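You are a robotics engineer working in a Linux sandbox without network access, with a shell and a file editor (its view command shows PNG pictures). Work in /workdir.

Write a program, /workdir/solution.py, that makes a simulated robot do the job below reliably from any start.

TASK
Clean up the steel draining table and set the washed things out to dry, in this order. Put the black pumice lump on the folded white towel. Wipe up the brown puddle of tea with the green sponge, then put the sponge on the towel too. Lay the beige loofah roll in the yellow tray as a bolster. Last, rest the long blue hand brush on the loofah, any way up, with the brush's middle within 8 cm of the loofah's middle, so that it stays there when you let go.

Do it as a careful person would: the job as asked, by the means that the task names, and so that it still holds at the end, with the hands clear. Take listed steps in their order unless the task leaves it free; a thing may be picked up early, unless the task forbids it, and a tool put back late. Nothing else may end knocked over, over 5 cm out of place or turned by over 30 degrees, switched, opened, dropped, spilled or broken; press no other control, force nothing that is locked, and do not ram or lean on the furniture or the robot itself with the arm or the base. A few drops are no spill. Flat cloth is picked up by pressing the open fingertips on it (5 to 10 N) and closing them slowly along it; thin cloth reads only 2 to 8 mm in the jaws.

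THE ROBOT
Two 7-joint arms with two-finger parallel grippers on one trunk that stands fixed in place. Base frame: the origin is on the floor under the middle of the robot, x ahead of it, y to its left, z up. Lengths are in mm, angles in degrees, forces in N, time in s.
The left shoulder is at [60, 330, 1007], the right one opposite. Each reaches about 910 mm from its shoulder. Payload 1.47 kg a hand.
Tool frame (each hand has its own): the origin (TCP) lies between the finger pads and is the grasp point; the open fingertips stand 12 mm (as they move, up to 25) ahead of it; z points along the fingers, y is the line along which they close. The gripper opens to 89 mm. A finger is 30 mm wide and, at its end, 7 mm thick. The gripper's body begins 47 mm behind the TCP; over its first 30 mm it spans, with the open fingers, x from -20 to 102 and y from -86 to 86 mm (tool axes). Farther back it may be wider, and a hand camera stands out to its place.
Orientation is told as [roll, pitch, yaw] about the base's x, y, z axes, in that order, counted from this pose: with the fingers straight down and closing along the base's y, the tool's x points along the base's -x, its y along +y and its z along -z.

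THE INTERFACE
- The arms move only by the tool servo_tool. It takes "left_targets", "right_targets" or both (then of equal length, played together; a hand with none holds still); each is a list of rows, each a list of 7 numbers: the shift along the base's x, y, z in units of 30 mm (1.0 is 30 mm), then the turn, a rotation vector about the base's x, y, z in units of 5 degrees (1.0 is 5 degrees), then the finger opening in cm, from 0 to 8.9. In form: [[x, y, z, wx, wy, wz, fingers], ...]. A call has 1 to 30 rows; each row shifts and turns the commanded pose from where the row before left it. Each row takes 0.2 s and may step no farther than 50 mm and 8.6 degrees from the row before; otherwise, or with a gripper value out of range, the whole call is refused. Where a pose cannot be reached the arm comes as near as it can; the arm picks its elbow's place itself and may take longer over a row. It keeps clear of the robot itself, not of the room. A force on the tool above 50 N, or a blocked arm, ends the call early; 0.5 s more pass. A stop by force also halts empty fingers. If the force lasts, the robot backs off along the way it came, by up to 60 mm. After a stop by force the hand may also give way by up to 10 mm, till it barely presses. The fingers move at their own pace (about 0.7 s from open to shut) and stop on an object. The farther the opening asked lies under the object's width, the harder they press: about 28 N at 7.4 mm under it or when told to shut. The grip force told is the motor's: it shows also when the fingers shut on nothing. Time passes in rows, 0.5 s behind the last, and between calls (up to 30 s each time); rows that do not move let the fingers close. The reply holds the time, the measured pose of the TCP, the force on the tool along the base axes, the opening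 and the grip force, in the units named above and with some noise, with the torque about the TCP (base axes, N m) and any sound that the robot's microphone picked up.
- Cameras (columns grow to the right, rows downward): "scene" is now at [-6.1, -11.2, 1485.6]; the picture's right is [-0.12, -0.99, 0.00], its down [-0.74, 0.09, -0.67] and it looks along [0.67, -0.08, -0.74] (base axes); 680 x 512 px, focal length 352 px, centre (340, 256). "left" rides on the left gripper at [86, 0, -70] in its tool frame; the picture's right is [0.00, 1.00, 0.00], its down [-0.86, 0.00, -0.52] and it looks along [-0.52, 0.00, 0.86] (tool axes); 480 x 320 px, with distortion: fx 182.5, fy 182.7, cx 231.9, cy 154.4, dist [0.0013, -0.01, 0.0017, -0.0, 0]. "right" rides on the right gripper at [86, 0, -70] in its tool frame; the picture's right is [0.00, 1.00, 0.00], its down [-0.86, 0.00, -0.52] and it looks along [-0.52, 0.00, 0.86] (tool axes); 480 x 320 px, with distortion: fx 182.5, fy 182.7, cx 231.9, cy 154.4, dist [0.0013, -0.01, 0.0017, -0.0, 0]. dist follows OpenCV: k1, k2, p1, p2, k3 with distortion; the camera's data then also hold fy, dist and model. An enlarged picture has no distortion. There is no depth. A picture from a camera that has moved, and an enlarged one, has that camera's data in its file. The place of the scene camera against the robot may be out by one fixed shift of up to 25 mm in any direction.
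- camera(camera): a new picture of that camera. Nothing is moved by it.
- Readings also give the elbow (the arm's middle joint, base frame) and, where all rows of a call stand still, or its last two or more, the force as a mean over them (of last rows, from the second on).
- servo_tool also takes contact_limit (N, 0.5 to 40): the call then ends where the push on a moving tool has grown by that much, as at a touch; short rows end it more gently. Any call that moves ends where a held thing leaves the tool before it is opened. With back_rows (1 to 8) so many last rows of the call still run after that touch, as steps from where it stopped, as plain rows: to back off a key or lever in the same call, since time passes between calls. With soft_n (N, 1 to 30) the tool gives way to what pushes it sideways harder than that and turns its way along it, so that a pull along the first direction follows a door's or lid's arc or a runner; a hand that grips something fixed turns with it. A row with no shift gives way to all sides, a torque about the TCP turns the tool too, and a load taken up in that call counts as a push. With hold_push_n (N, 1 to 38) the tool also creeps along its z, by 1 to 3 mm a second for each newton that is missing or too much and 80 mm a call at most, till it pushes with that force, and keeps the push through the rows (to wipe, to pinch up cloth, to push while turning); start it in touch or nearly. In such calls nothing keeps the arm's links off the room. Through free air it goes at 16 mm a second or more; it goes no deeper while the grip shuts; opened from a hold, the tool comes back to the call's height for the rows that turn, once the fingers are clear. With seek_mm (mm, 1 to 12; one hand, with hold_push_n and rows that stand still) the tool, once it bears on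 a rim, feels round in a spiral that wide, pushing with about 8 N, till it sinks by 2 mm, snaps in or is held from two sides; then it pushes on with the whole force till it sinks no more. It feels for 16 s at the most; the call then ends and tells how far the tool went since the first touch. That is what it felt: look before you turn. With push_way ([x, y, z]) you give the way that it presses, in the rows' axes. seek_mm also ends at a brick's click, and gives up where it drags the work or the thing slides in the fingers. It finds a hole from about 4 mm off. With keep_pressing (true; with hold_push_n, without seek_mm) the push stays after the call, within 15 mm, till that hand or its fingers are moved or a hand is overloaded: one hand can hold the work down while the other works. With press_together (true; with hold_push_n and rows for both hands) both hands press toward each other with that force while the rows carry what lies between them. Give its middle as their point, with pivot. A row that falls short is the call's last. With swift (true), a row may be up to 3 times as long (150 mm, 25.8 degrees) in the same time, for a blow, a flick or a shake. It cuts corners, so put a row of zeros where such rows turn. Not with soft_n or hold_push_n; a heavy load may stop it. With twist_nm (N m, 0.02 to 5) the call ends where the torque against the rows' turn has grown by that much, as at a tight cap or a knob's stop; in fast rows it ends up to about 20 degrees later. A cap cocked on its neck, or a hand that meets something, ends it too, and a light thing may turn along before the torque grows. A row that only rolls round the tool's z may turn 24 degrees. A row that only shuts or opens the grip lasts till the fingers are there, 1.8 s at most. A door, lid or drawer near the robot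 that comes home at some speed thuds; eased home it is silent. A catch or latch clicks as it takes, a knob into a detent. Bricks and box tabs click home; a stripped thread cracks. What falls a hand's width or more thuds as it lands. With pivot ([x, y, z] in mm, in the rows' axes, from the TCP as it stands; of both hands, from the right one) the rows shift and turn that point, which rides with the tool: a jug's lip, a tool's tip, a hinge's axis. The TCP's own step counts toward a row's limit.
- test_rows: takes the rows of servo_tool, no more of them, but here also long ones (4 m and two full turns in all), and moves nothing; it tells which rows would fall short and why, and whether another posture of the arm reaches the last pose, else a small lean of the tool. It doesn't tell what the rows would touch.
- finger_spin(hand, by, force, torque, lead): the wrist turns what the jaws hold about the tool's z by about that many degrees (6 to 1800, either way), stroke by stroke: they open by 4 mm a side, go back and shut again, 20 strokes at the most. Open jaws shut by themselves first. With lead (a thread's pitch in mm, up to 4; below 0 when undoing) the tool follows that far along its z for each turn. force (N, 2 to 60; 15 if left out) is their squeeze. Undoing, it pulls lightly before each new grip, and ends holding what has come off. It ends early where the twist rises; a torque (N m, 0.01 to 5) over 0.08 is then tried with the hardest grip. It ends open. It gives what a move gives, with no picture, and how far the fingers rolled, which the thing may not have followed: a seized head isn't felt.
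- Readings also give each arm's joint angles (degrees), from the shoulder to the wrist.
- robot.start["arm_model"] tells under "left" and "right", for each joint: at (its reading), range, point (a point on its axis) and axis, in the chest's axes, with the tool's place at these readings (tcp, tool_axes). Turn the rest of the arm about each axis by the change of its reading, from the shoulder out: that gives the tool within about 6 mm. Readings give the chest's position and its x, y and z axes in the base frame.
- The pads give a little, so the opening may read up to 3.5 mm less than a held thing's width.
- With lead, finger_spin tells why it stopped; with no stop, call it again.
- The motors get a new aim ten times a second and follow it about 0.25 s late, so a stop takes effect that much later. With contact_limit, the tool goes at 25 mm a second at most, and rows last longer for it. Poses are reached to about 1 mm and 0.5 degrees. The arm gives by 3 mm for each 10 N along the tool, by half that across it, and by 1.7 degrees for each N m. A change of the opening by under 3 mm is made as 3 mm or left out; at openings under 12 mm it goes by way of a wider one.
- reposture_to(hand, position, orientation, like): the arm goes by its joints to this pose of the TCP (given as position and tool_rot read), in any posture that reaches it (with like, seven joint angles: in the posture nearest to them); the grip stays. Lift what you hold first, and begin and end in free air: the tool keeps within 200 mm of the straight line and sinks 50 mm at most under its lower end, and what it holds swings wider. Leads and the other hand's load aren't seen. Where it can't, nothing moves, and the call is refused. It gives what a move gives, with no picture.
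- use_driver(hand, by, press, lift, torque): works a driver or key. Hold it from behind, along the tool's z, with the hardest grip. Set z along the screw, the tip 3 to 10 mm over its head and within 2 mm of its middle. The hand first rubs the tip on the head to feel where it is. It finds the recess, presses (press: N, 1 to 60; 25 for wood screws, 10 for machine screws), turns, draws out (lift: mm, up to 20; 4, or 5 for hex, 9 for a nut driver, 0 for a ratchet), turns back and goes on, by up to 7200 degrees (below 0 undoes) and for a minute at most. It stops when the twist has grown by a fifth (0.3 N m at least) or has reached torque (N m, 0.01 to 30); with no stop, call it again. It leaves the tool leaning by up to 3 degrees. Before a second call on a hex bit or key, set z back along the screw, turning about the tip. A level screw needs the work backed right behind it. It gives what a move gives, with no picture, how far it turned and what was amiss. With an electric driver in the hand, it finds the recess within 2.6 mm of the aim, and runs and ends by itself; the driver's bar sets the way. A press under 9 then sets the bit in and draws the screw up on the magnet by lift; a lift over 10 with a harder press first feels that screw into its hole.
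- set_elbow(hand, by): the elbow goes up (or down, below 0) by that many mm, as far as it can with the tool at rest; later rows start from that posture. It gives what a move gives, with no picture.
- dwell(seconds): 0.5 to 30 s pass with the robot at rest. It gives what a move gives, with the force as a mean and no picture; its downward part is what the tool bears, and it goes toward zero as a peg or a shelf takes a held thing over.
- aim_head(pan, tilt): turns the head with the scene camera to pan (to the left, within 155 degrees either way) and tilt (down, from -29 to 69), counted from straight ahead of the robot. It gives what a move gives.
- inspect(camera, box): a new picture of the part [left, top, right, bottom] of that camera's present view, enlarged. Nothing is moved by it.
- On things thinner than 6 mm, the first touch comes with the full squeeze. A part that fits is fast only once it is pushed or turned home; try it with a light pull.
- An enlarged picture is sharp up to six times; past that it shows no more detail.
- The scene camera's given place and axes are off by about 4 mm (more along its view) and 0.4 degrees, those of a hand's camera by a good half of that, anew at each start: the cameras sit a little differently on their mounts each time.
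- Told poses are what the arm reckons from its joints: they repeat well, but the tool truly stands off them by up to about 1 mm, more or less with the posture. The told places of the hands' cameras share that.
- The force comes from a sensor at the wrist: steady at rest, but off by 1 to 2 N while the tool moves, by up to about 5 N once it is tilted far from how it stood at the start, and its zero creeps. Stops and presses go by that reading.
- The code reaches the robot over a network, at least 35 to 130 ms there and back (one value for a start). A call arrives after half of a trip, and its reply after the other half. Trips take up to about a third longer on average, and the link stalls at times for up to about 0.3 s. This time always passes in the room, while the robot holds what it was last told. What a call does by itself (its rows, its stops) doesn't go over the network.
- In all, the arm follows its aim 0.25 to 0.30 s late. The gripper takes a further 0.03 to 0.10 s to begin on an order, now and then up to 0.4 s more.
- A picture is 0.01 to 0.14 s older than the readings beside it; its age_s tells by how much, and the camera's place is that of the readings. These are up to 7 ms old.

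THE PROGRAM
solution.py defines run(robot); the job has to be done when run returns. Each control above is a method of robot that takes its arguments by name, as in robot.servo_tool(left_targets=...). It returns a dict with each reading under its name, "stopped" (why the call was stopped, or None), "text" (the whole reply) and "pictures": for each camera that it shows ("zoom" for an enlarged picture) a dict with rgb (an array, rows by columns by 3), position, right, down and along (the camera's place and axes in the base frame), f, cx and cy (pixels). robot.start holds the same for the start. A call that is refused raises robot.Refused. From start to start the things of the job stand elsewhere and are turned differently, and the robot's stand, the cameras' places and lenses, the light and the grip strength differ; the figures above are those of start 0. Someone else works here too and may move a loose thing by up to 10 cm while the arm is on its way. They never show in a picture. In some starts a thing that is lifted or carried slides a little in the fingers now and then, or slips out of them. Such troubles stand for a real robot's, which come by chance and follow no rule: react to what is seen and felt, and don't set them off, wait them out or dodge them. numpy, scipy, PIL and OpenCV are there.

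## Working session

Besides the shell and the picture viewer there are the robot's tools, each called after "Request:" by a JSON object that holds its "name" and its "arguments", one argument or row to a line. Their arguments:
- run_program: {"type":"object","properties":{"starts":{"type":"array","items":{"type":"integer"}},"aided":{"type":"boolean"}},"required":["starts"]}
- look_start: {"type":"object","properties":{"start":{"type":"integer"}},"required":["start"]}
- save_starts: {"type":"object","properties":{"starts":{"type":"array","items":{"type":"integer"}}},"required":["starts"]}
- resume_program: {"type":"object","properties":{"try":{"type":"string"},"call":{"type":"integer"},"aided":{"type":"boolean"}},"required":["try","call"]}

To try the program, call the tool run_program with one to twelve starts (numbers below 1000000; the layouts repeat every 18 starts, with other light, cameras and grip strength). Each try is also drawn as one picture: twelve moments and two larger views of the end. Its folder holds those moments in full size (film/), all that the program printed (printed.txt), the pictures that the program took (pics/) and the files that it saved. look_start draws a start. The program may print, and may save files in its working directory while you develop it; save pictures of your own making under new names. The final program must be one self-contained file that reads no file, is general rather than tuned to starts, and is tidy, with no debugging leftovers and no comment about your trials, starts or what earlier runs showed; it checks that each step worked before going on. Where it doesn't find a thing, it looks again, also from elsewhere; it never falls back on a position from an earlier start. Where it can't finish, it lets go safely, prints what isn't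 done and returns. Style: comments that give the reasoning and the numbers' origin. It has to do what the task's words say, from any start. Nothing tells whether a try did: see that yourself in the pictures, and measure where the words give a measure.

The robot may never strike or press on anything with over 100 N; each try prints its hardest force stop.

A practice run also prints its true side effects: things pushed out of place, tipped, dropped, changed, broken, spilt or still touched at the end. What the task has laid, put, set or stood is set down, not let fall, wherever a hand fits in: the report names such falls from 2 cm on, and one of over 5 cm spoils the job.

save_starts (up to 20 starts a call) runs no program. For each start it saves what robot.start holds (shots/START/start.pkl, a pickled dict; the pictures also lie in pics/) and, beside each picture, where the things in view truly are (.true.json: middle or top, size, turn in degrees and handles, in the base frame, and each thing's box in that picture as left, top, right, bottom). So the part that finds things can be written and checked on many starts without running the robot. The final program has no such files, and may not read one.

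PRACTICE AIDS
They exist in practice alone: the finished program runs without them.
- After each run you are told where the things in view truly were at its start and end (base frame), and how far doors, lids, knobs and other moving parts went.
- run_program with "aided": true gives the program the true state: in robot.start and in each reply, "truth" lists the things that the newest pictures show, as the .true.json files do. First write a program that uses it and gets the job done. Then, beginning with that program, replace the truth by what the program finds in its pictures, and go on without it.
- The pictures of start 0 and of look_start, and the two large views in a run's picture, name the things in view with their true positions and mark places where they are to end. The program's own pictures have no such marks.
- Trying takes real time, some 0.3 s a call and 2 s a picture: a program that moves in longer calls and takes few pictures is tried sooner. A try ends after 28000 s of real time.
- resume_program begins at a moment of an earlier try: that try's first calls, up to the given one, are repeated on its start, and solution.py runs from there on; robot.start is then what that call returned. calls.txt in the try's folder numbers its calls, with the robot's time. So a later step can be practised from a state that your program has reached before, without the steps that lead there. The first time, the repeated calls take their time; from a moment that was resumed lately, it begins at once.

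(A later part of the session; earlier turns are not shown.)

```bash
cd /workdir; cat src/e_plan.py
```

```text
# ---------------------------------------------------------------------------------------------------
# Planning. All costs are on one scale: 1 is a slight drawback, 5 a serious one.
# ---------------------------------------------------------------------------------------------------

NEVER = np.inf
STAND_OFF = 90.0          # a hand comes in straight along its fingers from this far
HOVER = 60.0              # a thing comes straight down from this high: its underside clears the tray's rim
BRUSH_BALANCE = 48.0      # its centre of mass lies this far from its middle, towards the head

# tool: the TCP's pose in the thing's frame. width: the thing's width between the pads.
# squeeze: the opening to ask for. slid: how far the thing has since been seen to slide out of the hand.
Grip = namedtuple("Grip", "tool width squeeze cost slid", defaults=[0])
Hold = namedtuple("Hold", "hand grip")
Goal = namedtuple("Goal", "pose bearer cost")      # bearer: the name of what the thing is to lie on
# How to hold the thing, and what comes next: it goes to the goal, or to a meeting with a taker.
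Route = namedtuple("Route", "cost hold meeting taker goal")
NO_ROUTE = Route(NEVER, None, None, None, None)

# Poses of the brush for a hand-over, in the table's frame: over the table and low, so that it would not
# fall far if it slipped.
MEETINGS = np.array([frame(spot, yaw, 0, roll)
                     for spot in product((-150, -80, -10), range(-200, 201, 80), (165, 205, 245))
                     for yaw in range(0, 360, 15) for roll in range(0, 360, 30)])


def other(hand):
    return HANDS[1 - HANDS.index(hand)]


def backed(tool, by):
    return shifted(tool, -by * tool[:3, 2])


def looking(position, heading, tilt=0.0):
    """A tool pose with the camera on the side of the heading and the fingers tilted that way."""
    return frame(position, heading + 180, tilt) @ FLIP


def lean(tool):
    return np.degrees(np.arccos(np.clip(-tool[2, 2], -1, 1)))


def reach(hand, poses, tools):
    """Stretch, twist and bend of an arm for each tool pose (rows) on a thing at each pose (columns).

    Stretch is the distance from the shoulder to the wrist, which lies 247 mm behind the TCP and 76 mm to
    one side; it is 649 at most. Twist is about what the last joint reads; that turns 175 either way.
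    Bend is the angle between the hand and the line from the shoulder.
    """
    shoulder = carried(inverse(poses), [SHOULDER[hand]])[:, 0]
    x, y, z = np.moveaxis(-247 * UP - carried(inverse(tools), shoulder), -1, 0)
    across = np.hypot(x, y)
    return np.hypot(z, across - 76), np.degrees(np.arctan2(y, x)), np.degrees(np.arctan2(across, z))


def reach_of(hand, tool):
    return np.ravel(reach(hand, tool[None], np.eye(4)[None]))


def strain(hand, poses, tools, most_lean=55):
    """The cost of those postures, with room left in every limit for the moves just before and after.
    At the table a hand cannot lean by more than about 55 degrees; in the air it may. With little bend the
    hand comes into line with the forearm, and the wrist may fold over the other way."""
    stretch, twist, bend = reach(hand, poses, tools)
    steep = -tools[:, :3, 2] @ poses[:, 2, :3].T > np.cos(np.radians(most_lean))
    possible = steep & (stretch > 270) & (stretch < 630) & (np.abs(twist) < 140)
    cost = ((stretch - 455) / 135) ** 6 + (twist / 100) ** 4 + (np.maximum(50 - bend, 0) / 12) ** 2
    return np.where(possible, cost, NEVER)


def crowding(margin):
    """The cost of passing this near to something. Places and sizes are known to about 3 mm."""
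    return (max(12 - margin, 0) / 3.5) ** 2 if margin > -3 else NEVER


@lru_cache(None)
def hand_balls(opening):
    return np.vstack([box.balls() for box in hand_boxes(opening)])


def arm_balls(hand, tool, opening):
    """The hand and the wrist, in the tool's frame. The wrist of an upright hand stands out towards the
    shoulder; that of a hand leaning far over may stand out on any side, as the elbow happens to go."""
    spread = (-30, 0, 30) if lean(tool) < 50 else range(0, 360, 45)
    sides = np.radians(np.add(bearing(local(tool, SHOULDER[hand])), spread))
    return np.r_[hand_balls(round(opening)), [(76 * np.cos(side), 76 * np.sin(side), -247, 72) for side in sides]]


@lru_cache(None)
def thing_balls(name):
    return np.vstack([box.balls() for box in SHAPES[name].solid])


def placed(pose, balls):
    return np.c_[carried(pose, balls[:, :3]), balls[:, 3]]


def lowest(tool, grip):
    """The height of the lowest point of the shut fingers."""
    balls = placed(tool, hand_balls(round(grip.width)))
    return (balls[:, 2] - balls[:, 3]).min()


class Obstacles:
    """Boxes at poses, and how near a set of balls comes to them."""

    def __init__(self, solids):
        self.frames = inverse(np.array([pose @ frame(box.middle) for pose, box in solids]))
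        self.radii = np.array([[box.radius] for _, box in solids])
        self.cores = np.array([[box.half - box.radius] for _, box in solids])

    def clearance(self, balls, *poses):
        balls = np.vstack([placed(pose, balls) for pose in poses])
        beyond = np.abs(carried(self.frames, balls[:, :3])) - self.cores
        distance = np.linalg.norm(np.maximum(beyond, 0), axis=-1) + np.minimum(beyond.max(-1), 0)
        return (distance - self.radii - balls[:, 3]).min()


@lru_cache(None)
def grips(name):
    """The ways to hold a thing: at a point, from a side (roll), closing along a direction (yaw), with the
    fingers' lowest corner some depth past that point, and with the hand tilted in the plane of the pads."""
    if name == "pumice":        # tips 2 mm above the table, and best across its short side
        slants = [(yaw, abs(np.sin(np.radians(yaw)))) for yaw in range(0, 360, 20)]
        ways = [((-3, 1, 0), 0, yaw, 12, 39 + 21 * slant, 25, 2 * slant ** 2) for yaw, slant in slants]
    elif name == "sponge":      # pinched by a third (7 N), with 8 mm of it free below the tips to wipe with
        ways = [((0, 0, 0), roll, yaw, depth, width, 0.64 * width, 0)
                for roll, depth, width in ((0, 8, 66), (-90, 15, 32)) for yaw in (0, 180)]
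    elif name == "loofah":      # round, so the tips go well past its axis
        ways = [((x, 0, 0), roll, yaw, depth, 61, 52, abs(x) / 25 + abs(roll) / 20 + (16 - depth) / 4)
                for x in (0, -25, 25) for roll in (0, -15, 15, -30, 30) for yaw in (0, 180) for depth in (16, 10)]
    else:                       # by the block; from the bristles' side the tips end 2 mm short of its back
        def sides(x):           # so little pad would let it swing if held by the far end: there they go 6 past
            return (0, 0, 8, 36), (0, 180, 22 if x < 90 else 30, 36), (-7, 90, 12, 63), (-7, -90, 12, 63)

        ways = [((x, 0, z), roll, yaw, depth, width, width - 10, ((x - BRUSH_BALANCE) / 30) ** 2 + (width > 36) * 3)
                for x in (5, 25, 48, 68, 90) for z, roll, depth, width in sides(x) for yaw in (0, 180)]
    thing = Obstacles([(np.eye(4), box) for box in SHAPES[name].solid])
    found = []
    for (point, roll, yaw, depth, width, squeeze, cost), tilt in product(ways, (-15, 0, 12, 22, 32, 42)):
        # The pumice narrows upwards. Tilted pads on its ends bear on the slopes and squeeze it out.
        if name == "pumice" and (tilt > 32 or tilt and width > 47):
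            continue
        # The middle of a pad lies 10 mm behind its tip and 15 mm from its edges.
        pad = 10 * np.cos(np.radians(tilt)) + 15 * abs(np.sin(np.radians(tilt))) - depth
        tool = backed(frame(point, roll=roll) @ frame(pad * UP, yaw, tilt) @ FLIP, fingertip(width) - 10)
        if thing.clearance(hand_balls(OPEN), tool) > 4:
            found.append(Grip(tool, width, squeeze, cost + (tilt / (20 if name == "pumice" else 32)) ** 2))
    return found


def release_opening(grip):
    """Wide enough to draw off any of the things: stray bristles stand 58 mm apart."""
    return np.clip(round(grip.width) + 20, 76, OPEN)


# A hand in its own frame, also drawn back by 40 mm.
PARTING_HAND = Obstacles([(frame(-by * UP), box) for by in (0, 40) for box in hand_boxes(OPEN - 20)])


def sharing(given, taken):
    """The cost of two hands on one thing, the one coming in and the other going off."""
    tool = inverse(given.tool) @ taken.tool
    margin = PARTING_HAND.clearance(hand_balls(OPEN - 20), tool, backed(tool, 40))
    return crowding(margin + 3) if margin > 3 else NEVER     # the hands know each other's place to 2 mm


def crossing(poses, *holds):
    """The cost of meeting at each pose. The arms keep apart if each wrist stays well on its own side."""
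    y = {hand: poses[:, 1] @ backed(grip.tool, 247)[:, 3] for hand, grip in holds}
    return np.where(y["left"] - y["right"] > 280, 0, NEVER)


def cheapest(costs, extra, limit=NEVER, patience=400):
    """The least cost under a limit, and its index, once extra(index, room) is added to each. That is slow,
    so it is asked for as few as possible, and told how much room there is for it."""
    best = None
    for index in np.argsort(costs)[:patience]:
        if costs[index] >= limit:
            break
        total = costs[index] + extra(index, limit - costs[index])
        if total < limit:
            limit, best = total, index
    return (NEVER if best is None else limit), best


def coordinates(tool):
    """Position, lean from the vertical (a rotation vector) and spin. Moving evenly in these never swings
    the hand further over than it is at either end."""
    axis = np.cross(tool[:3, 2], UP)
    over = axis / max(np.linalg.norm(axis), 1e-9) * lean(tool)
    upright = Rotation.from_rotvec(-over, degrees=True).as_matrix() @ tool[:3, :3] @ FLIP[:3, :3]
    return np.r_[tool[:3, 3], over, bearing(upright[:, 0])]


def ends(hand, start, goal, twist):
    """The coordinates of two poses, with the spin going the way round that the last joint allows."""
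    a, b = coordinates(start), coordinates(goal)
    twist += wrap(reach_of(hand, start)[1] - twist)
    turn = reach_of(hand, goal)[1] - twist
    b[6] = a[6] + turn + wrap(b[6] - a[6] - turn)
    return a, b


def sweep(corners, step=32.0, turn=6.5):
    """Tool poses along the lines through some coordinates, a row apart, starting and ending gently."""
    corners = np.array(corners)
    change = np.diff(corners, axis=0)
    length = np.maximum(np.linalg.norm(change[:, :3], axis=1) / step,
                        (np.linalg.norm(change[:, 3:6], axis=1) + np.abs(change[:, 6])) / turn) + 1e-6
    count = int(np.ceil(length.sum()))
    shares = np.r_[0, 0.3, 0.7, np.ones(count - 1), 0.7, 0.3] if count > 1 else np.r_[0, 1]
    at = np.cumsum(shares) / shares.sum() * length.sum()
    poses = []
    for row in np.transpose([np.interp(at, np.r_[0, np.cumsum(length)], column) for column in corners.T]):
        pose = frame(row[:3], row[6]) @ FLIP
        pose[:3, :3] = Rotation.from_rotvec(row[3:6], degrees=True).as_matrix() @ pose[:3, :3]
        poses.append(pose)
    return poses


def outwards(hand, tool):
    """The level direction from the shoulder to the wrist."""
    way = (backed(tool, 247)[:3, 3] - SHOULDER[hand]) * (1, 1, 0)
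    return way / np.linalg.norm(way)


def into_reach(hand, tool, low=290.0, high=636.0):
    """The pose, slid on the level towards or away from the shoulder until the arm reaches it."""
    for _ in range(12):
        stretch = reach_of(hand, tool)[0]
        tool = shifted(tool, outwards(hand, tool) * (np.clip(stretch, low, high) - stretch))
    return tool


class Planner:
    """Chooses hands, grips, places and paths for one thing (or none) among all the others."""

    def __init__(self, world, name, refused=()):
        self.world, self.name, self.refused = world, name, refused
        self.solids = [(world.table, box) for box in ROOM]
        self.solids += [(pose, box) for thing, pose in world.poses.items() if thing != name
                        for box in SHAPES[thing].solid]
        self.above = lru_cache(None)(self.above)

    def above(self, floor):
        """The obstacles for a thing on some floor: all but what it lies on and what is lower still."""
        return Obstacles([(pose, box) for pose, box in self.solids
                          if carried(pose, box.skin)[:, 2].max() > floor + 8])

    def failed(self, hand, tool):
        return any(hand == tried and nearly(tool, pose, 30, 14) for tried, pose in self.refused)

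    def taking(self, hold):
        """The cost of taking the thing up, and the opening that best shares the room inside and outside."""
        pose = self.world.poses[self.name]
        tool, floor = pose @ hold.grip.tool, self.world.floor(pose[:3, 3]) or TOP
        obstacles, width = self.above(floor), round(hold.grip.width)
        if self.failed(hold.hand, tool) or lowest(tool, hold.grip) < floor \
                or obstacles.clearance(hand_balls(width), tool) < 0:
            return NEVER, OPEN
        way_in = [backed(tool, by) for by in (0, 25, 55, STAND_OFF)]
        best = -NEVER, OPEN
        for opening in sorted({min(width + spare, OPEN) for spare in (9, 13, 18, 24, 34)}):
            outside = obstacles.clearance(arm_balls(hold.hand, tool, opening), *way_in)
            best = max(best, (min((opening - width) / 2, outside), opening))
            if outside < 0:      # any wider, and the jaws would shut on that neighbour as well
                break
        return crowding(best[0]), best[1]

    def leaving(self, hold, goal):
        """The cost of setting the thing down and drawing the hand away. If it has slid up in the hand, the
        fingertips touch down first, and it falls the last few millimetres."""
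        tool, obstacles = goal.pose @ hold.grip.tool, self.above(LEVEL[goal.bearer])
        fall = max(LEVEL[goal.bearer] - lowest(tool, hold.grip), 0)
        if self.failed(hold.hand, tool) or fall > 15:
            return NEVER
        ways = [tool, backed(tool, 40), backed(tool, STAND_OFF), shifted(tool, HOVER * UP)]
        margin = min(obstacles.clearance(arm_balls(hold.hand, tool, release_opening(hold.grip)), *ways),
                     obstacles.clearance(thing_balls(self.name), goal.pose, shifted(goal.pose, HOVER * UP)))
        return crowding(margin) + min(2 * fall, 5)

    def route(self, goals, hold=None, via=None):
        """The best way to one of the goals, or to a place on the table from which they are easier to reach.
        hold: how the thing is held, if it is. via: poses of which the first hand must also reach one."""
        route = self.one_leg(goals, hold, via)
        if route.cost > 9:       # a second grip and set-down are worth it only to avoid serious drawbacks
            relay = self.one_leg(self.staging(goals), hold, via, limit=route.cost - 7)
            return relay._replace(cost=relay.cost + 7) if relay.cost < NEVER else route
        return route

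    def one_leg(self, goals, hold, via=None, limit=NEVER):
        """The best way to a goal that costs less than the limit. The brush may change hands twice on the
        way, which turns it over even where only one arm reaches; nothing else has room for two hands."""
        ways = grips(self.name) + ([hold.grip] if hold else [])
        holds = [Hold(hand, grip) for hand in HANDS for grip in ways]
        tools, own = np.array([grip.tool for grip in ways]), np.array([way.grip.cost for way in holds])
        present = np.array([bool(hold) and way.grip is hold.grip for way in holds])
        hands = np.array([way.hand for way in holds])

        def strains(poses, **limits):
            return np.vstack([strain(hand, np.array(poses), tools, **limits) for hand in HANDS])

        if not goals:
            return NO_ROUTE
        if hold:
            take = np.where(present & (hands == hold.hand), 0, NEVER)
        else:
            take = own + strains([self.world.poses[self.name]])[:, 0]
            take += [self.taking(way)[0] if cost < NEVER else 0 for way, cost in zip(holds, take)]
        if via is not None:
            take += strains(via).min(1)
        leave = strains([goal.pose for goal in goals]) + [goal.cost for goal in goals]
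        passes = 2 * (self.name == "brush")
        if passes:
            meetings = self.world.table @ MEETINGS
            meet = strains(meetings, most_lean=98).astype(np.float32) + (MEETINGS[:, 2, 3] - 165) / 200
        taking_over = np.where(present, NEVER, own + 3)
        # What each hold will cost at the least, with no, one and two more hand-overs allowed.
        least = [leave.min(1)]
        for _ in range(passes):
            by_other = {other(hand): (taking_over + least[-1])[hands == hand].min() for hand in HANDS}
            least.append(np.minimum(least[0], [by_other[hand] for hand in hands]))

        @lru_cache(None)
        def set_down(k):
            return cheapest(leave[k], lambda g, _: self.leaving(holds[k], goals[g]), patience=40)

        @lru_cache(None)
        def best_meeting(k, j):
            shared = sharing(holds[k].grip, holds[j].grip)
            return (NEVER, None) if shared == NEVER else cheapest(
                meet[k] + meet[j] + shared + crossing(meetings, holds[k], holds[j]),
                lambda m, _: self.meeting(meetings[m], holds[k], holds[j]), patience=30)

        def onward(k, passes, limit):
            """The cost from a hold to the goal, if under the limit, and the hold to change to, if any."""
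            def beyond_least(j, room):
                met = best_meeting(k, j)[0]
                return met + onward(j, passes - 1, room - met + least[passes - 1][j])[0] - least[passes - 1][j] \
                    if met < room else NEVER

            direct = set_down(k)[0]
            if passes:
                cost, j = cheapest(np.where(hands != hands[k], taking_over + least[passes - 1], NEVER),
                                   beyond_least, min(limit, direct))
                if j is not None:
                    return cost, j
            return direct, None

        # Fewer hand-overs are tried first: the limit that they set cuts the longer search short.
        best = NO_ROUTE
        for n in range(passes + 1):
            cost, k = cheapest(take + least[n],
                               lambda k, room: onward(k, n, room + least[n][k])[0] - least[n][k], limit)
            if k is None:
                continue
            limit, j = cost - 1, onward(k, n, cost - take[k] + 0.01)[1]
            if j is None:
                best = Route(cost, holds[k], None, None, goals[set_down(k)[1]])
            else:
                best = Route(cost, holds[k], meetings[best_meeting(k, j)[1]], holds[j], None)
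        return best

    def meeting(self, pose, *holds):
        """The cost of the hands' meeting with the thing at a pose. They keep 30 mm more room than at a grip."""
        margins = [self.above(0).clearance(thing_balls(self.name), pose)]
        for hand, grip in holds:
            tool = pose @ grip.tool
            if self.failed(hand, tool) or reach_of(hand, backed(tool, STAND_OFF))[0] < 310:
                return NEVER
            margins.append(self.above(0).clearance(arm_balls(hand, tool, OPEN - 20), tool, backed(tool, STAND_OFF)))
        return crowding(min(margins) - 30)

    def staging(self, goals=None):
        """Free, dry places on the table, costed by how easily the goals are reached from them."""
        shape, balls, obstacles = SHAPES[self.name], thing_balls(self.name), self.above(TOP)
        # The brush lies on its bristles or its back; the others stay the way up that they are.
        lying = shape.stances[:2] if self.name == "brush" else [self.world.stance_of(self.name)]
        places = []
        for x, y, yaw in product(range(-220, 221, 40), range(-320, 321, 40), range(0, 360, 30)):
            for way_up in lying:
                pose = self.world.table @ frame((x, y, 0), yaw) @ way_up
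                corners = carried(pose, shape.solid[0].skin[::8])
                if self.world.on_table(corners, 45) and not self.world.near_tea(corners, 30):
                    room = obstacles.clearance(balls[::3], pose)
                    if room > 20:
                        places.append(Goal(pose, "table", max(70 - room, 0) / 15))
        if not goals or not places:
            return places
        tools, own = np.array([grip.tool for grip in grips(self.name)]), [grip.cost for grip in grips(self.name)]
        onward = np.full(len(places), NEVER)
        for hand in HANDS:
            leave = strain(hand, np.array([goal.pose for goal in goals]), tools) + [goal.cost for goal in goals]
            take = strain(hand, np.array([place.pose for place in places]), tools)
            onward = np.minimum(onward, (take + (leave.min(1) + own)[:, None]).min(0))
        return [place._replace(cost=place.cost + cost) for place, cost in zip(places, onward) if cost < NEVER]

    def vantage(self, pose):
        """The hand that can best look at a thing from 230 mm away, and its poses on either side of it.
        The fingers hide least of it if the camera faces along it."""
        level, best = frame(pose[:3, 3], bearing(pose[:3, 0])), (NEVER, None, [])
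        for hand, heading, tilt in product(HANDS, range(0, 360, 30), (0, 15, 30, 45)):
            middle = level @ looking((0, 0, 0), heading, tilt) @ frame(-230 * CAMERA[:3, 2] - CAMERA[:3, 3])
            wanted = [shifted(middle, side * 100 * level[:3, 1]) for side in (1, -1)]
            tools = [into_reach(hand, tool, 310, 620) for tool in wanted]
            cost = strain(hand, np.array(tools), np.eye(4)[None]).clip(0, 50).sum() / 4 \
                + 2 * abs(np.sin(np.radians(heading))) + (tilt / 30 - 0.5) ** 2
            for tool, ideal in zip(tools, wanted):
                margin = self.above(0).clearance(arm_balls(hand, tool, OPEN), tool)
                cost += crowding(margin - 30) + apart(tool, ideal)[0] / 15 + 20 * self.failed(hand, tool)
            best = min(best, (cost, hand, tools), key=lambda entry: entry[0])
        return best[1:]

    def strokes(self, hold, wet):
        """Lanes for the sponge (each a list of its poses) that cover the wet points and touch nothing."""
        lying, obstacles = self.world.stance_of("sponge"), self.above(TOP)
        best = NEVER, []
        for yaw, inset in product(range(0, 360, 15), (28, 38)):
            axes = frame(wet.mean(0), bearing(self.world.table[:3, 0]) + yaw)
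            points = local(axes, wet)[:, :2]
            low, high = points.min(0), points.max(0)
            spread = max((high[0] - low[0]) / 2 - inset, 5)
            arm = arm_balls(hold.hand, axes @ lying @ hold.grip.tool, hold.grip.width)
            balls = np.r_[placed(hold.grip.tool, arm), thing_balls("sponge")]
            missed, lanes, cost = np.ones(len(wet), bool), [], 0
            for x in (low[0] + high[0]) / 2 + np.linspace(-spread, spread, 2 + int(spread // 30)):
                ys = np.arange(low[1] - 20, high[1] + 30, 10)
                poses = np.array([axes @ frame((x, y, 0)) @ lying for y in ys])
                strains = strain(hold.hand, poses, hold.grip.tool[None])[0]
                free = [effort < NEVER and self.world.on_table(pose[:3, 3], 30)
                        and obstacles.clearance(balls, pose) > 7 for pose, effort in zip(poses, strains)]
                run = max(np.split(np.arange(len(ys)), np.flatnonzero(np.diff(free)) + 1),
                          key=lambda part: len(part) * free[part[0]])
                if free[run[0]]:
                    lanes.append(poses[run])
                    cost = max(cost, strains[run].max() + (len(ys) - len(run)) / 4)
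                    # The pinched sponge is 100 x 44 mm; count on 8 mm less all round.
                    missed &= (np.abs(points[:, 0] - x) > 42) | (points[:, 1] < ys[run[0]] - 14) \
                        | (points[:, 1] > ys[run[-1]] + 14)
            # Strokes along the table's front edge push no tea over it.
            cost += 60 * missed.mean() + inset / 50 + abs(np.sin(np.radians(yaw)))
            if lanes and cost < best[0]:
                best = cost, lanes
        return best[1]

    def path(self, hand, start, goal, twist, opening, load, more_solids):
        """Tool poses from start to goal that keep the hand and its load (balls in the tool's frame) 25 mm
        from everything and the wrist bent by 40 degrees, or as near to that as the two ends allow. The
        lowest and straightest way is taken."""
        obstacles = Obstacles(self.solids + more_solids)

        def clearance(pose):
            return obstacles.clearance(np.r_[arm_balls(hand, pose, opening), load], pose)

        a, b = ends(hand, start, goal, twist)
        room = clearance(start), clearance(goal)
        stretches, _, bends = np.transpose([reach_of(hand, start), reach_of(hand, goal)])

        def spare(pose):
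            wanted = min(near + 0.3 * np.linalg.norm((pose - end)[:2, 3]) for near, end in zip(room, (start, goal)))
            return min(clearance(pose) - min(wanted, 25), reach_of(hand, pose)[2] - min(*bends - 5, 40))

        best = -NEVER, None
        for lift, back, level, upright in sorted(
                product((0, 35, 70, 105, 140, 180), (0, 60, 130, 200), (0, 1), (0, 0.6)),
                key=lambda way: np.dot(way, (1, 2, abs(a[2] - b[2]) / 2, 150))):
            over = np.array([a, b])
            over[:, 2] = np.maximum(over[:, 2], level * over[:, 2].max()) + lift
            between = over.copy()
            between[:, :3] -= back * self.world.table[:3, 0]      # away from the wall and the shelf
            between[:, 3:6] *= 1 - upright
            poses = [into_reach(hand, pose, min(*stretches, 290), max(*stretches, 636))
                     for pose in sweep([a, over[0], *between, over[1], b])]
            best = max(best, (min(map(spare, poses)), poses), key=lambda entry: entry[0])
            if best[0] > -2:
                break
        return best[1] if best[0] > -15 else None
```

```bash
cd /workdir; cat src/a_geometry.py src/b_models.py src/f_goals.py src/g_body.py
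```

```text
"""Clear the steel draining table and set the washed things out to dry.

The pumice goes on the towel, the sponge wipes up the tea and follows it, the loofah goes into the
tray and the brush on to the loofah.

Seeing: each thing is a few rounded boxes of one colour, whose outline is fitted to the pictures of
the head and the hands. Moving: the same boxes are the obstacles among which grips and paths are
chosen. Every grip and every set-down is preceded by a fresh look and followed by a check.

Lengths are in mm, angles in degrees, forces in N. A pose is a 4 x 4 matrix in the base frame.
"""
from collections import namedtuple
from contextlib import suppress
from functools import lru_cache, partial
from itertools import product

import cv2
import numpy as np
from scipy.spatial import cKDTree
from scipy.spatial.transform import Rotation

# ---------------------------------------------------------------------------------------------------
# Geometry
# ---------------------------------------------------------------------------------------------------

UP = np.array([0.0, 0.0, 1.0])


def wrap(angle, period=360.0):
    return (angle + period / 2) % period - period / 2


def frame(position=(0, 0, 0), yaw=0.0, pitch=0.0, roll=0.0):
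    pose = np.eye(4)
    pose[:3, :3] = Rotation.from_euler("xyz", [roll, pitch, yaw], degrees=True).as_matrix()
    pose[:3, 3] = position
    return pose


def shifted(pose, by):
    pose = pose.copy()
    pose[:3, 3] += by
    return pose


def inverse(pose):
    return np.linalg.inv(pose)


def carried(pose, points):
    """Points of a pose's own frame in the base frame; a stack of poses gives a stack of results."""
    return np.asarray(points) @ np.swapaxes(pose[..., :3, :3], -1, -2) + pose[..., None, :3, 3]


def local(pose, point):
    return (point - pose[:3, 3]) @ pose[:3, :3]


def bearing(vector):
    return np.degrees(np.arctan2(vector[1], vector[0]))


def apart(a, b):
    """The distance and the angle between two poses."""
    cosine = (np.trace(a[:3, :3].T @ b[:3, :3]) - 1) / 2
    return np.linalg.norm(a[:3, 3] - b[:3, 3]), np.degrees(np.arccos(np.clip(cosine, -1, 1)))


def nearly(a, b, distance, angle):
    return np.less(apart(a, b), (distance, angle)).all()


# Directions spread evenly over a sphere (Fibonacci lattice).
_K = np.arange(160) + 0.5
_Z = 1 - _K / 80
DIRECTIONS = np.c_[np.sqrt(1 - _Z ** 2) * np.cos(2.39996 * _K), np.sqrt(1 - _Z ** 2) * np.sin(2.39996 * _K), _Z]


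class Box:
    """A box given by its three ranges. Its corners are rounded by one radius or by one for each axis."""

    def __init__(self, x, y, z, corner=0.0):
        low, high = np.sort(np.array([x, y, z], float)).T
        self.middle, self.half = (low + high) / 2, (high - low) / 2
        radii = np.minimum(corner, self.half)
        self.radius = radii.min()
        bulge = DIRECTIONS * (radii > 0)
        bulge /= np.maximum(np.linalg.norm(bulge, axis=1, keepdims=True), 1e-9)
        self.skin = np.unique(self.middle + np.sign(DIRECTIONS) * (self.half - radii) + radii * bulge, axis=0)

    def balls(self):
        """Rows of x, y, z and radius: balls that fill the box, near enough for a 4 mm wall not to pass."""
        core = self.half - self.radius
        axes = [np.linspace(-c, c, int(np.ceil(2 * c / (8 + 1.2 * self.radius))) + 1) for c in core]
        points = self.middle + np.array(list(product(*axes)))
        return np.c_[points, np.full(len(points), self.radius)]


def span(size):
    return -size / 2, size / 2


# ---------------------------------------------------------------------------------------------------
# The things, the furniture and the robot. Sizes are measured; each frame lies in its thing's middle.
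# ---------------------------------------------------------------------------------------------------

TOP = 860.0                      # height of the table top
LEVEL = {"table": TOP, "towel": TOP + 54, "tray": TOP + 4, "rim": TOP + 40, "loofah": TOP + 65}   # to lie on
TABLE = np.array([560.0, 760.0])  # its depth and width; its frame has x towards the wall and z = 0 on it

# Ranges of hue (0 yellow, 90 red, -40 green, -135 blue), saturation and brightness, as View measures
# them. The lower limits of brightness keep out the dim mirror images in the steel.
Colour = namedtuple("Colour", "hue saturation brightness")
GREEN = Colour((-70, -20), (0.36, 2), (0.15, 9))
BLUE = Colour((-155, -124), (0.33, 2), (0.15, 9))
CYAN = Colour((-126, -95), (0.33, 2), (0.05, 9))
YELLOW = Colour((17, 40), (0.32, 2), (0.25, 9))
LEMON = Colour((0, 17), (0.3, 2), (0.5, 9))
BEIGE = Colour((14, 40), (0.15, 0.36), (0.7, 9))
STRAW = Colour((5, 32), (0.12, 0.38), (0.3, 9))
BLACK = Colour((-215, -55), (-1, 0.3), (0.001, 0.85))    # bluish, unlike the shadows between the things
SOOT = Colour((-999, 999), (-1, 0.3), (0.001, 0.7))
WHITE = Colour((-999, 999), (-1, 0.12), (1.4, 9))

# painted: the convex parts that show the colour, as points. solid: the boxes to keep clear of.
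# stances: the ways it can lie, as its pose over a point of the surface.
# period: the turn about the vertical after which it looks the same.
Shape = namedtuple("Shape", "colour painted solid stances period")


def hull(*boxes):
    return np.vstack([box.skin for box in boxes])


def stance(height, roll=0.0, pitch=0.0):
    return frame(height * UP, 0, pitch, roll)


def plain(colour, box, other_stances=()):
    return Shape(colour, [box.skin], [box], [stance(box.half[2]), *other_stances], 180)


# The brush has its head towards +x and its bristles towards -z.
BRUSH_BLUE = [hull(Box((-20, 105), span(34), (7, 22), (6, 6, 4)), Box((-20, 141), span(27), (7, 22), (6, 6, 4))),
              hull(Box((-8, 8), span(22), (11, 28), 6), Box((-139, -110), span(19.5), (20, 36), 7))]
BRUSH_BLOCK = Box((-20, 142), span(36), (8, 24), 4)
BRUSH_HANDLE = Box((-142, 8), span(22), (15, 37), 8)
BRISTLES = Box((-16, 140), span(44), (-39, 8), 6)
STRAY_BRISTLES = Box((-26, 150), span(58), (-41, -10), 5)     # they hide things but are in nobody's way
TRAY_WALLS = [Box((s * 96, s * 101), span(142), span(40)) for s in (1, -1)] + \
             [Box(span(202), (s * 66, s * 71), span(40)) for s in (1, -1)]
LOOFAH_ENDS = [Box((s * 70, s * 75), span(59), span(59), (0, 30, 30)) for s in (1, -1)]
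SPOUT = Box((-80, 40), span(38), (58, 78), 6)
LUMP = np.array([(-7, 7, 17), (0, -11, 12), (11, 0, 13), (-31, 1, 4), (23, 1, -1), (13, -15, -4), (-32, 0, -8),
                 (-27, -9, -9), (-8, -16, -9), (16, -14, -9), (24, -2, -9), (19, 19, -8), (-23, 17, -9),
                 (17, -3, -14)], float)       # the corners of the pumice

# In the order in which they are looked for: a thing found explains pixels that would mislead later.
SHAPES = {
    "sponge": plain(GREEN, Box(span(100), span(66), span(32), 3), other_stances=[stance(33, 90)]),
    "cup": Shape(CYAN, [hull(Box(span(59), span(59), (25, 28), (30, 30, 0)),
                             Box(span(46), span(46), span(55), (23, 23, 0)))],
                 [Box(span(60), span(60), span(55), 10)], [stance(27.5)], 15),
    "brush": Shape(BLUE, BRUSH_BLUE, [BRUSH_BLOCK, BRUSH_HANDLE, BRISTLES],
                   [stance(39), stance(30, 180, 2.6), stance(18, 90), stance(18, -90)], 360),
    "tray": Shape(YELLOW, [hull(Box(span(207), span(147), (16, 20), (18, 18, 0)),
                                Box(span(192), span(132), span(40), (14, 14, 0)))],
                  TRAY_WALLS + [Box(span(200), span(140), (-20, -16))], [stance(20)], 180),
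    "soap": plain(LEMON, Box(span(92), span(57), span(36), 14)),
    "dispenser": Shape(SOOT, [SPOUT.skin], [SPOUT, Box((-25, 82), span(78), span(156), 15),
                                             Box((12, 38), span(26), (78, 100), 8)], [stance(78)], 180),
    "towel": Shape(WHITE, [Box(span(230), span(166), (-27, 26), (28, 12, 26)).skin],
                   [Box(span(238), span(176), (-27, 32), 15)], [stance(27)], 180),
    "loofah": Shape(BEIGE, [Box(span(150), span(59), span(59), (8, 30, 30)).skin],
                    [Box(span(151), span(61), span(61), 22)], [stance(30.5)], 180),
    "pumice": Shape(BLACK, [LUMP], [Box((-32, 25), (-17, 20), (-14, 17), 12)], [stance(14)], 360),
}
# Seen from close above, the steel glares as white as the towel, and the robot's own dark chest looks
# like the spout. These two are taken from the head's pictures, as long as those show them.
HEAD_ONLY = ("towel", "dispenser")
BYSTANDERS = ("cup", "soap", "dispenser")       # they have no part in the job

# What stands round the table, in the table's frame.
ROOM = [
    Box(span(TABLE[0]), span(TABLE[1]), (-100, 0)),    # the top itself
    Box((285, 400), span(3000), (-900, 1500)),         # the wall behind it
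    Box((120, 290), (-330, 1200), (425, 900)),         # the shelf on that wall
    Box((-300, 290), (385, 1100), (-300, 45)),         # the sink
    Box((0, 290), (560, 760), (0, 420)),               # its tap
    Box((-1000, 290), (-1000, -640), (-900, 1500)),    # the drying rack and the wall on the right
]

HANDS = ("left", "right")
SHOULDER = {"left": np.array([60.0, 330.0, 1007.0]), "right": np.array([60.0, -330.0, 1007.0])}
FLIP = frame(pitch=180)          # the tool's axes at the orientation [0, 0, 0]
OPEN = 89.0
CAMERA = frame((86, 0, -70), pitch=-31)       # a hand's camera in the tool frame; it looks along its z


def fingertip(opening):
    """How far the tips stand ahead of the TCP: they swing forward as they close."""
    return np.interp(opening, [40, 60, 70, OPEN], [24, 21, 18, 12])


def hand_boxes(opening):
    """The hand in the tool frame: both fingers (three boxes each), then the body, camera and flange."""
    inner, tip = opening / 2, fingertip(opening)
    boxes = []
    for s in (1, -1):
        boxes += [Box(span(30), (s * inner, s * (inner + 7)), (tip - 22, tip), 3),
                  Box(span(30), (s * inner, s * (inner + 15)), (tip - 55, tip - 20), 6),
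                  Box(span(26), (s * 25, s * (inner + 42)), (-90, tip - 55), 12)]
    return boxes + [Box(span(44), span(104), (-110, -47), 15), Box((-52, 42), span(104), (-150, -80), 25),
                    Box((70, 106), span(36), (-98, -58), 10), Box((35, 85), span(20), (-145, -90), 10),
                    Box(span(100), span(100), (-300, -140), 50)]


def before_own_camera(opening):
    """What a hand's camera sees of the hand: the fingers and the front edge of the body."""
    return hand_boxes(opening)[:6] + [Box((0, 38), span(104), (-70, -47))]


def arm_solids(model, angles, chest):
    """The arm's links as capsules, from the robot's own model of its joints."""
    moved, points, axes = chest, [], []
    for point, axis, at, angle in zip(model["point"], model["axis"], model["at"], angles):
        points.append(carried(moved, [point])[0])
        axes.append(moved[:3, :3] @ axis)
        turn = np.eye(4)
        turn[:3, :3] = Rotation.from_rotvec(np.multiply(axis, angle - at), degrees=True).as_matrix()
        moved = moved @ shifted(turn, point - turn[:3, :3] @ point)
    forearm = points[4] + axes[4] * ((points[3] - points[4]) @ axes[4])     # it leaves the elbow sideways
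    wrist = points[6] + axes[6] * ((points[4] - points[6]) @ axes[6])
    chain = [points[1] - 200 * UP, points[1], points[2], points[3], forearm, points[4], wrist]
    return [np.r_[a + radius * DIRECTIONS, b + radius * DIRECTIONS]
            for a, b, radius in zip(chain, chain[1:], (85, 85, 80, 75, 72, 62))]




def on_towel(world, name):
    """Places on either half of the towel, so that the pumice and the sponge each get one."""
    towel, lying = world.poses["towel"], world.stance_of(name)
    return [Goal(frame((*carried(towel, [(x, y, 0)])[0, :2], LEVEL["towel"]), yaw) @ lying, "towel",
                 ((abs(x) - 48) / 12) ** 2 + (y / 16) ** 2)
            for x in (-62, -48, -34, 34, 48, 62) for y in (-20, 0, 20) for yaw in range(0, 360, 15)]


def on_loofah(loofah):
    """The brush on its flat back, along the roll, tilted 5 degrees as it comes to rest. Its centre of mass
    is then well within the roll's length, and its middle 66 mm from the roll's (28 along, 59.5 above).
    Its handle clears the tray, so the loofah alone bears it."""
    level = frame(loofah[:3, 3], bearing(loofah[:3, 0]))
    return [Goal(level @ frame(yaw=yaw) @ frame((-28, 0, 59.5), pitch=5, roll=180), "loofah", 0) for yaw in (0, 180)]


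def in_tray(world):
    """The loofah in the tray's middle, slanted a little if that makes it easier to lay the brush on it."""
    tray, goals = world.poses["tray"], []
    tools = np.array([grip.tool for grip in grips("brush")])
    own = np.array([grip.cost for grip in grips("brush")])
    for slant in (0, -8, 8, -16, 16):
        pose = frame((*tray[:2, 3], LEVEL["tray"]), bearing(tray[:3, 0]) + slant) @ SHAPES["loofah"].stances[0]
        brush = np.array([goal.pose for goal in on_loofah(pose)])
        later = min(12, *((strain(hand, brush, tools).min(1) + own).min() for hand in HANDS))
        goals += [Goal(pose @ frame(yaw=yaw, roll=roll), "tray", (slant / 10) ** 2 + later / 2 + abs(roll) / 30)
                  for yaw in (0, 180) for roll in (0, -15, 15, -30, 30)]
    least = min(goal.cost for goal in goals)
    return [goal._replace(cost=goal.cost - least) for goal in goals]


# ---------------------------------------------------------------------------------------------------
# The robot
# ---------------------------------------------------------------------------------------------------

class Mishap(Exception):
    """Something went wrong that a fresh look and a new plan may mend."""


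class Body:
    """The arms, fingers and cameras, in terms of poses."""

    def __init__(self, robot):
        self.robot, self.state = robot, robot.start
        self.opening = dict.fromkeys(HANDS, OPEN)      # as asked for
        self.head_shift = np.zeros(3)

    def tool(self, hand):
        roll, pitch, yaw = self.state[f"{hand}_tool_rot"]
        return frame(self.state[f"{hand}_position"], yaw, pitch, roll) @ FLIP

    def twist(self, hand):
        return self.state[f"{hand}_joint angles"][6] * (1 if hand == "left" else -1)

    def width(self, hand):
        return self.state[f"{hand}_opening"]

    def gripping(self, hand):
        """The jaws are never told to shut fully, so they press only on something. The sponge gives 7 N."""
        return self.state[f"{hand}_grasp_force"] > 2.5

    def rows(self, hand, poses):
        return [[*((b - a)[:3, 3] / 30).tolist(),
                 *(Rotation.from_matrix(b[:3, :3] @ a[:3, :3].T).as_rotvec(degrees=True) / 5).tolist(),
                 self.opening[hand] / 10] for a, b in zip(poses, poses[1:])]

    def stopped(self):
        """Why the last call ended early, in words that do not depend on the row, or None."""
        return self.state["stopped"] and self.state["stopped"].split(";")[0].split(": ")[-1]

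    def follow(self, paths, **options):
        """Move one hand or both through lists of poses of one length. Returns why that ended early, or None."""
        rows = {hand: self.rows(hand, poses) for hand, poses in paths.items()}
        for first in range(0, max(map(len, rows.values())), 30):
            self.state = self.robot.servo_tool(**{f"{hand}_targets": rows[hand][first:first + 30] for hand in rows},
                                               **options)
            if self.stopped():
                return self.stopped()
        return None

    def swing(self, paths):
        """Follow long paths in stages of 20 degrees, with the elbows kept up. An elbow drifts sideways by
        some 3 mm for each degree that the hand leans over or the wrist goes round the shoulder, and the
        drying rack hangs only 240 mm beside the right shoulder, at the elbow's height."""
        length = max(map(len, paths.values()))
        paths = {hand: poses + poses[-1:] * (length - len(poses)) for hand, poses in paths.items()}
        angles = np.hstack([[(*coordinates(pose)[3:5], bearing(outwards(hand, pose))) for pose in poses]
                            for hand, poses in paths.items()])
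        first = 0
        for last in range(1, length):
            if last < length - 1 and np.abs(wrap(angles[last + 1] - angles[first])).max() < 20:
                continue
            stage = {hand: poses[first:last + 1] for hand, poses in paths.items()}
            stopped = self.follow(stage)
            for hand, poses in stage.items():
                if stopped and "blocked" in stopped:
                    self.back_off(hand, poses)
                stopped = stopped or self.raise_elbow(hand, 60)
            if stopped:
                return stopped
            first = last
        return None

    def back_off(self, hand, poses):
        """Go back along the way on which an arm was blocked, so that it does not stay leaning on anything."""
        reached = np.argmin([sum(apart(self.tool(hand), pose)) for pose in poses])
        self.follow({hand: self.line(hand, poses[reached]) + poses[reached::-1]})
        self.raise_elbow(hand, 0)

    def raise_elbow(self, hand, play):
        """Bring an elbow back over the line from the shoulder to the wrist, if it is off by more than the play."""
        if abs(np.cross(outwards(hand, self.tool(hand)), self.state[f"{hand}_elbow"] - SHOULDER[hand])[2]) < play:
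            return None
        self.state = self.robot.set_elbow(hand=hand, by=120)
        return self.stopped()

    def line(self, hand, goal, step=32.0):
        return sweep(ends(hand, self.tool(hand), goal, self.twist(hand)), step, min(step / 2, 6.5))

    def slide(self, hand, goal, step=32.0, **options):
        return self.follow({hand: self.line(hand, goal, step)}, **options)

    def fingers(self, hand, opening, step=OPEN):
        """Open or shut a hand. If it opens in small steps, what it lets go settles between the pads."""
        self.opening[hand] = float(opening)
        widths = [*np.arange(self.width(hand) + step, opening, step).tolist(), *[self.opening[hand]] * 2]
        self.state = self.robot.servo_tool(**{f"{hand}_targets": [[0] * 6 + [width / 10] for width in widths]})

    def folded_over(self, hand):
        return self.state[f"{hand}_joint angles"][5] < 0

    def unfold(self, hand, goal):
        """Go to a pose in the usual posture, with the elbow up and the wrist bent down, if there is a way."""
        orientation = Rotation.from_matrix((goal @ FLIP)[:3, :3]).as_euler("xyz", degrees=True)
        with suppress(self.robot.Refused):
            self.state = self.robot.reposture_to(hand=hand, position=goal[:3, 3].tolist(),
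                                                 orientation=orientation.tolist(), like=[0, -25, 0, 115, 0, 90, 0])
        return self.stopped()

    def view(self, camera, box=None):
        """A picture from a hand or from the head; the head's may be of a part only, enlarged."""
        if box is None:
            picture = self.robot.camera(camera=camera)["pictures"][camera]
        else:
            picture = self.robot.inspect(camera=camera, box=box)["pictures"]["zoom"]
        in_the_way = []
        for hand in HANDS:
            if hand == camera:
                in_the_way += skins(before_own_camera(self.width(hand)), self.tool(hand))
            else:
                in_the_way += skins(hand_boxes(self.width(hand)), self.tool(hand)) + arm_solids(
                    self.robot.start["arm_model"][hand], self.state[f"{hand}_joint angles"],
                    frame(self.state["chest position"]))
        return View(picture, in_the_way, self.head_shift * (camera == "scene"))
```

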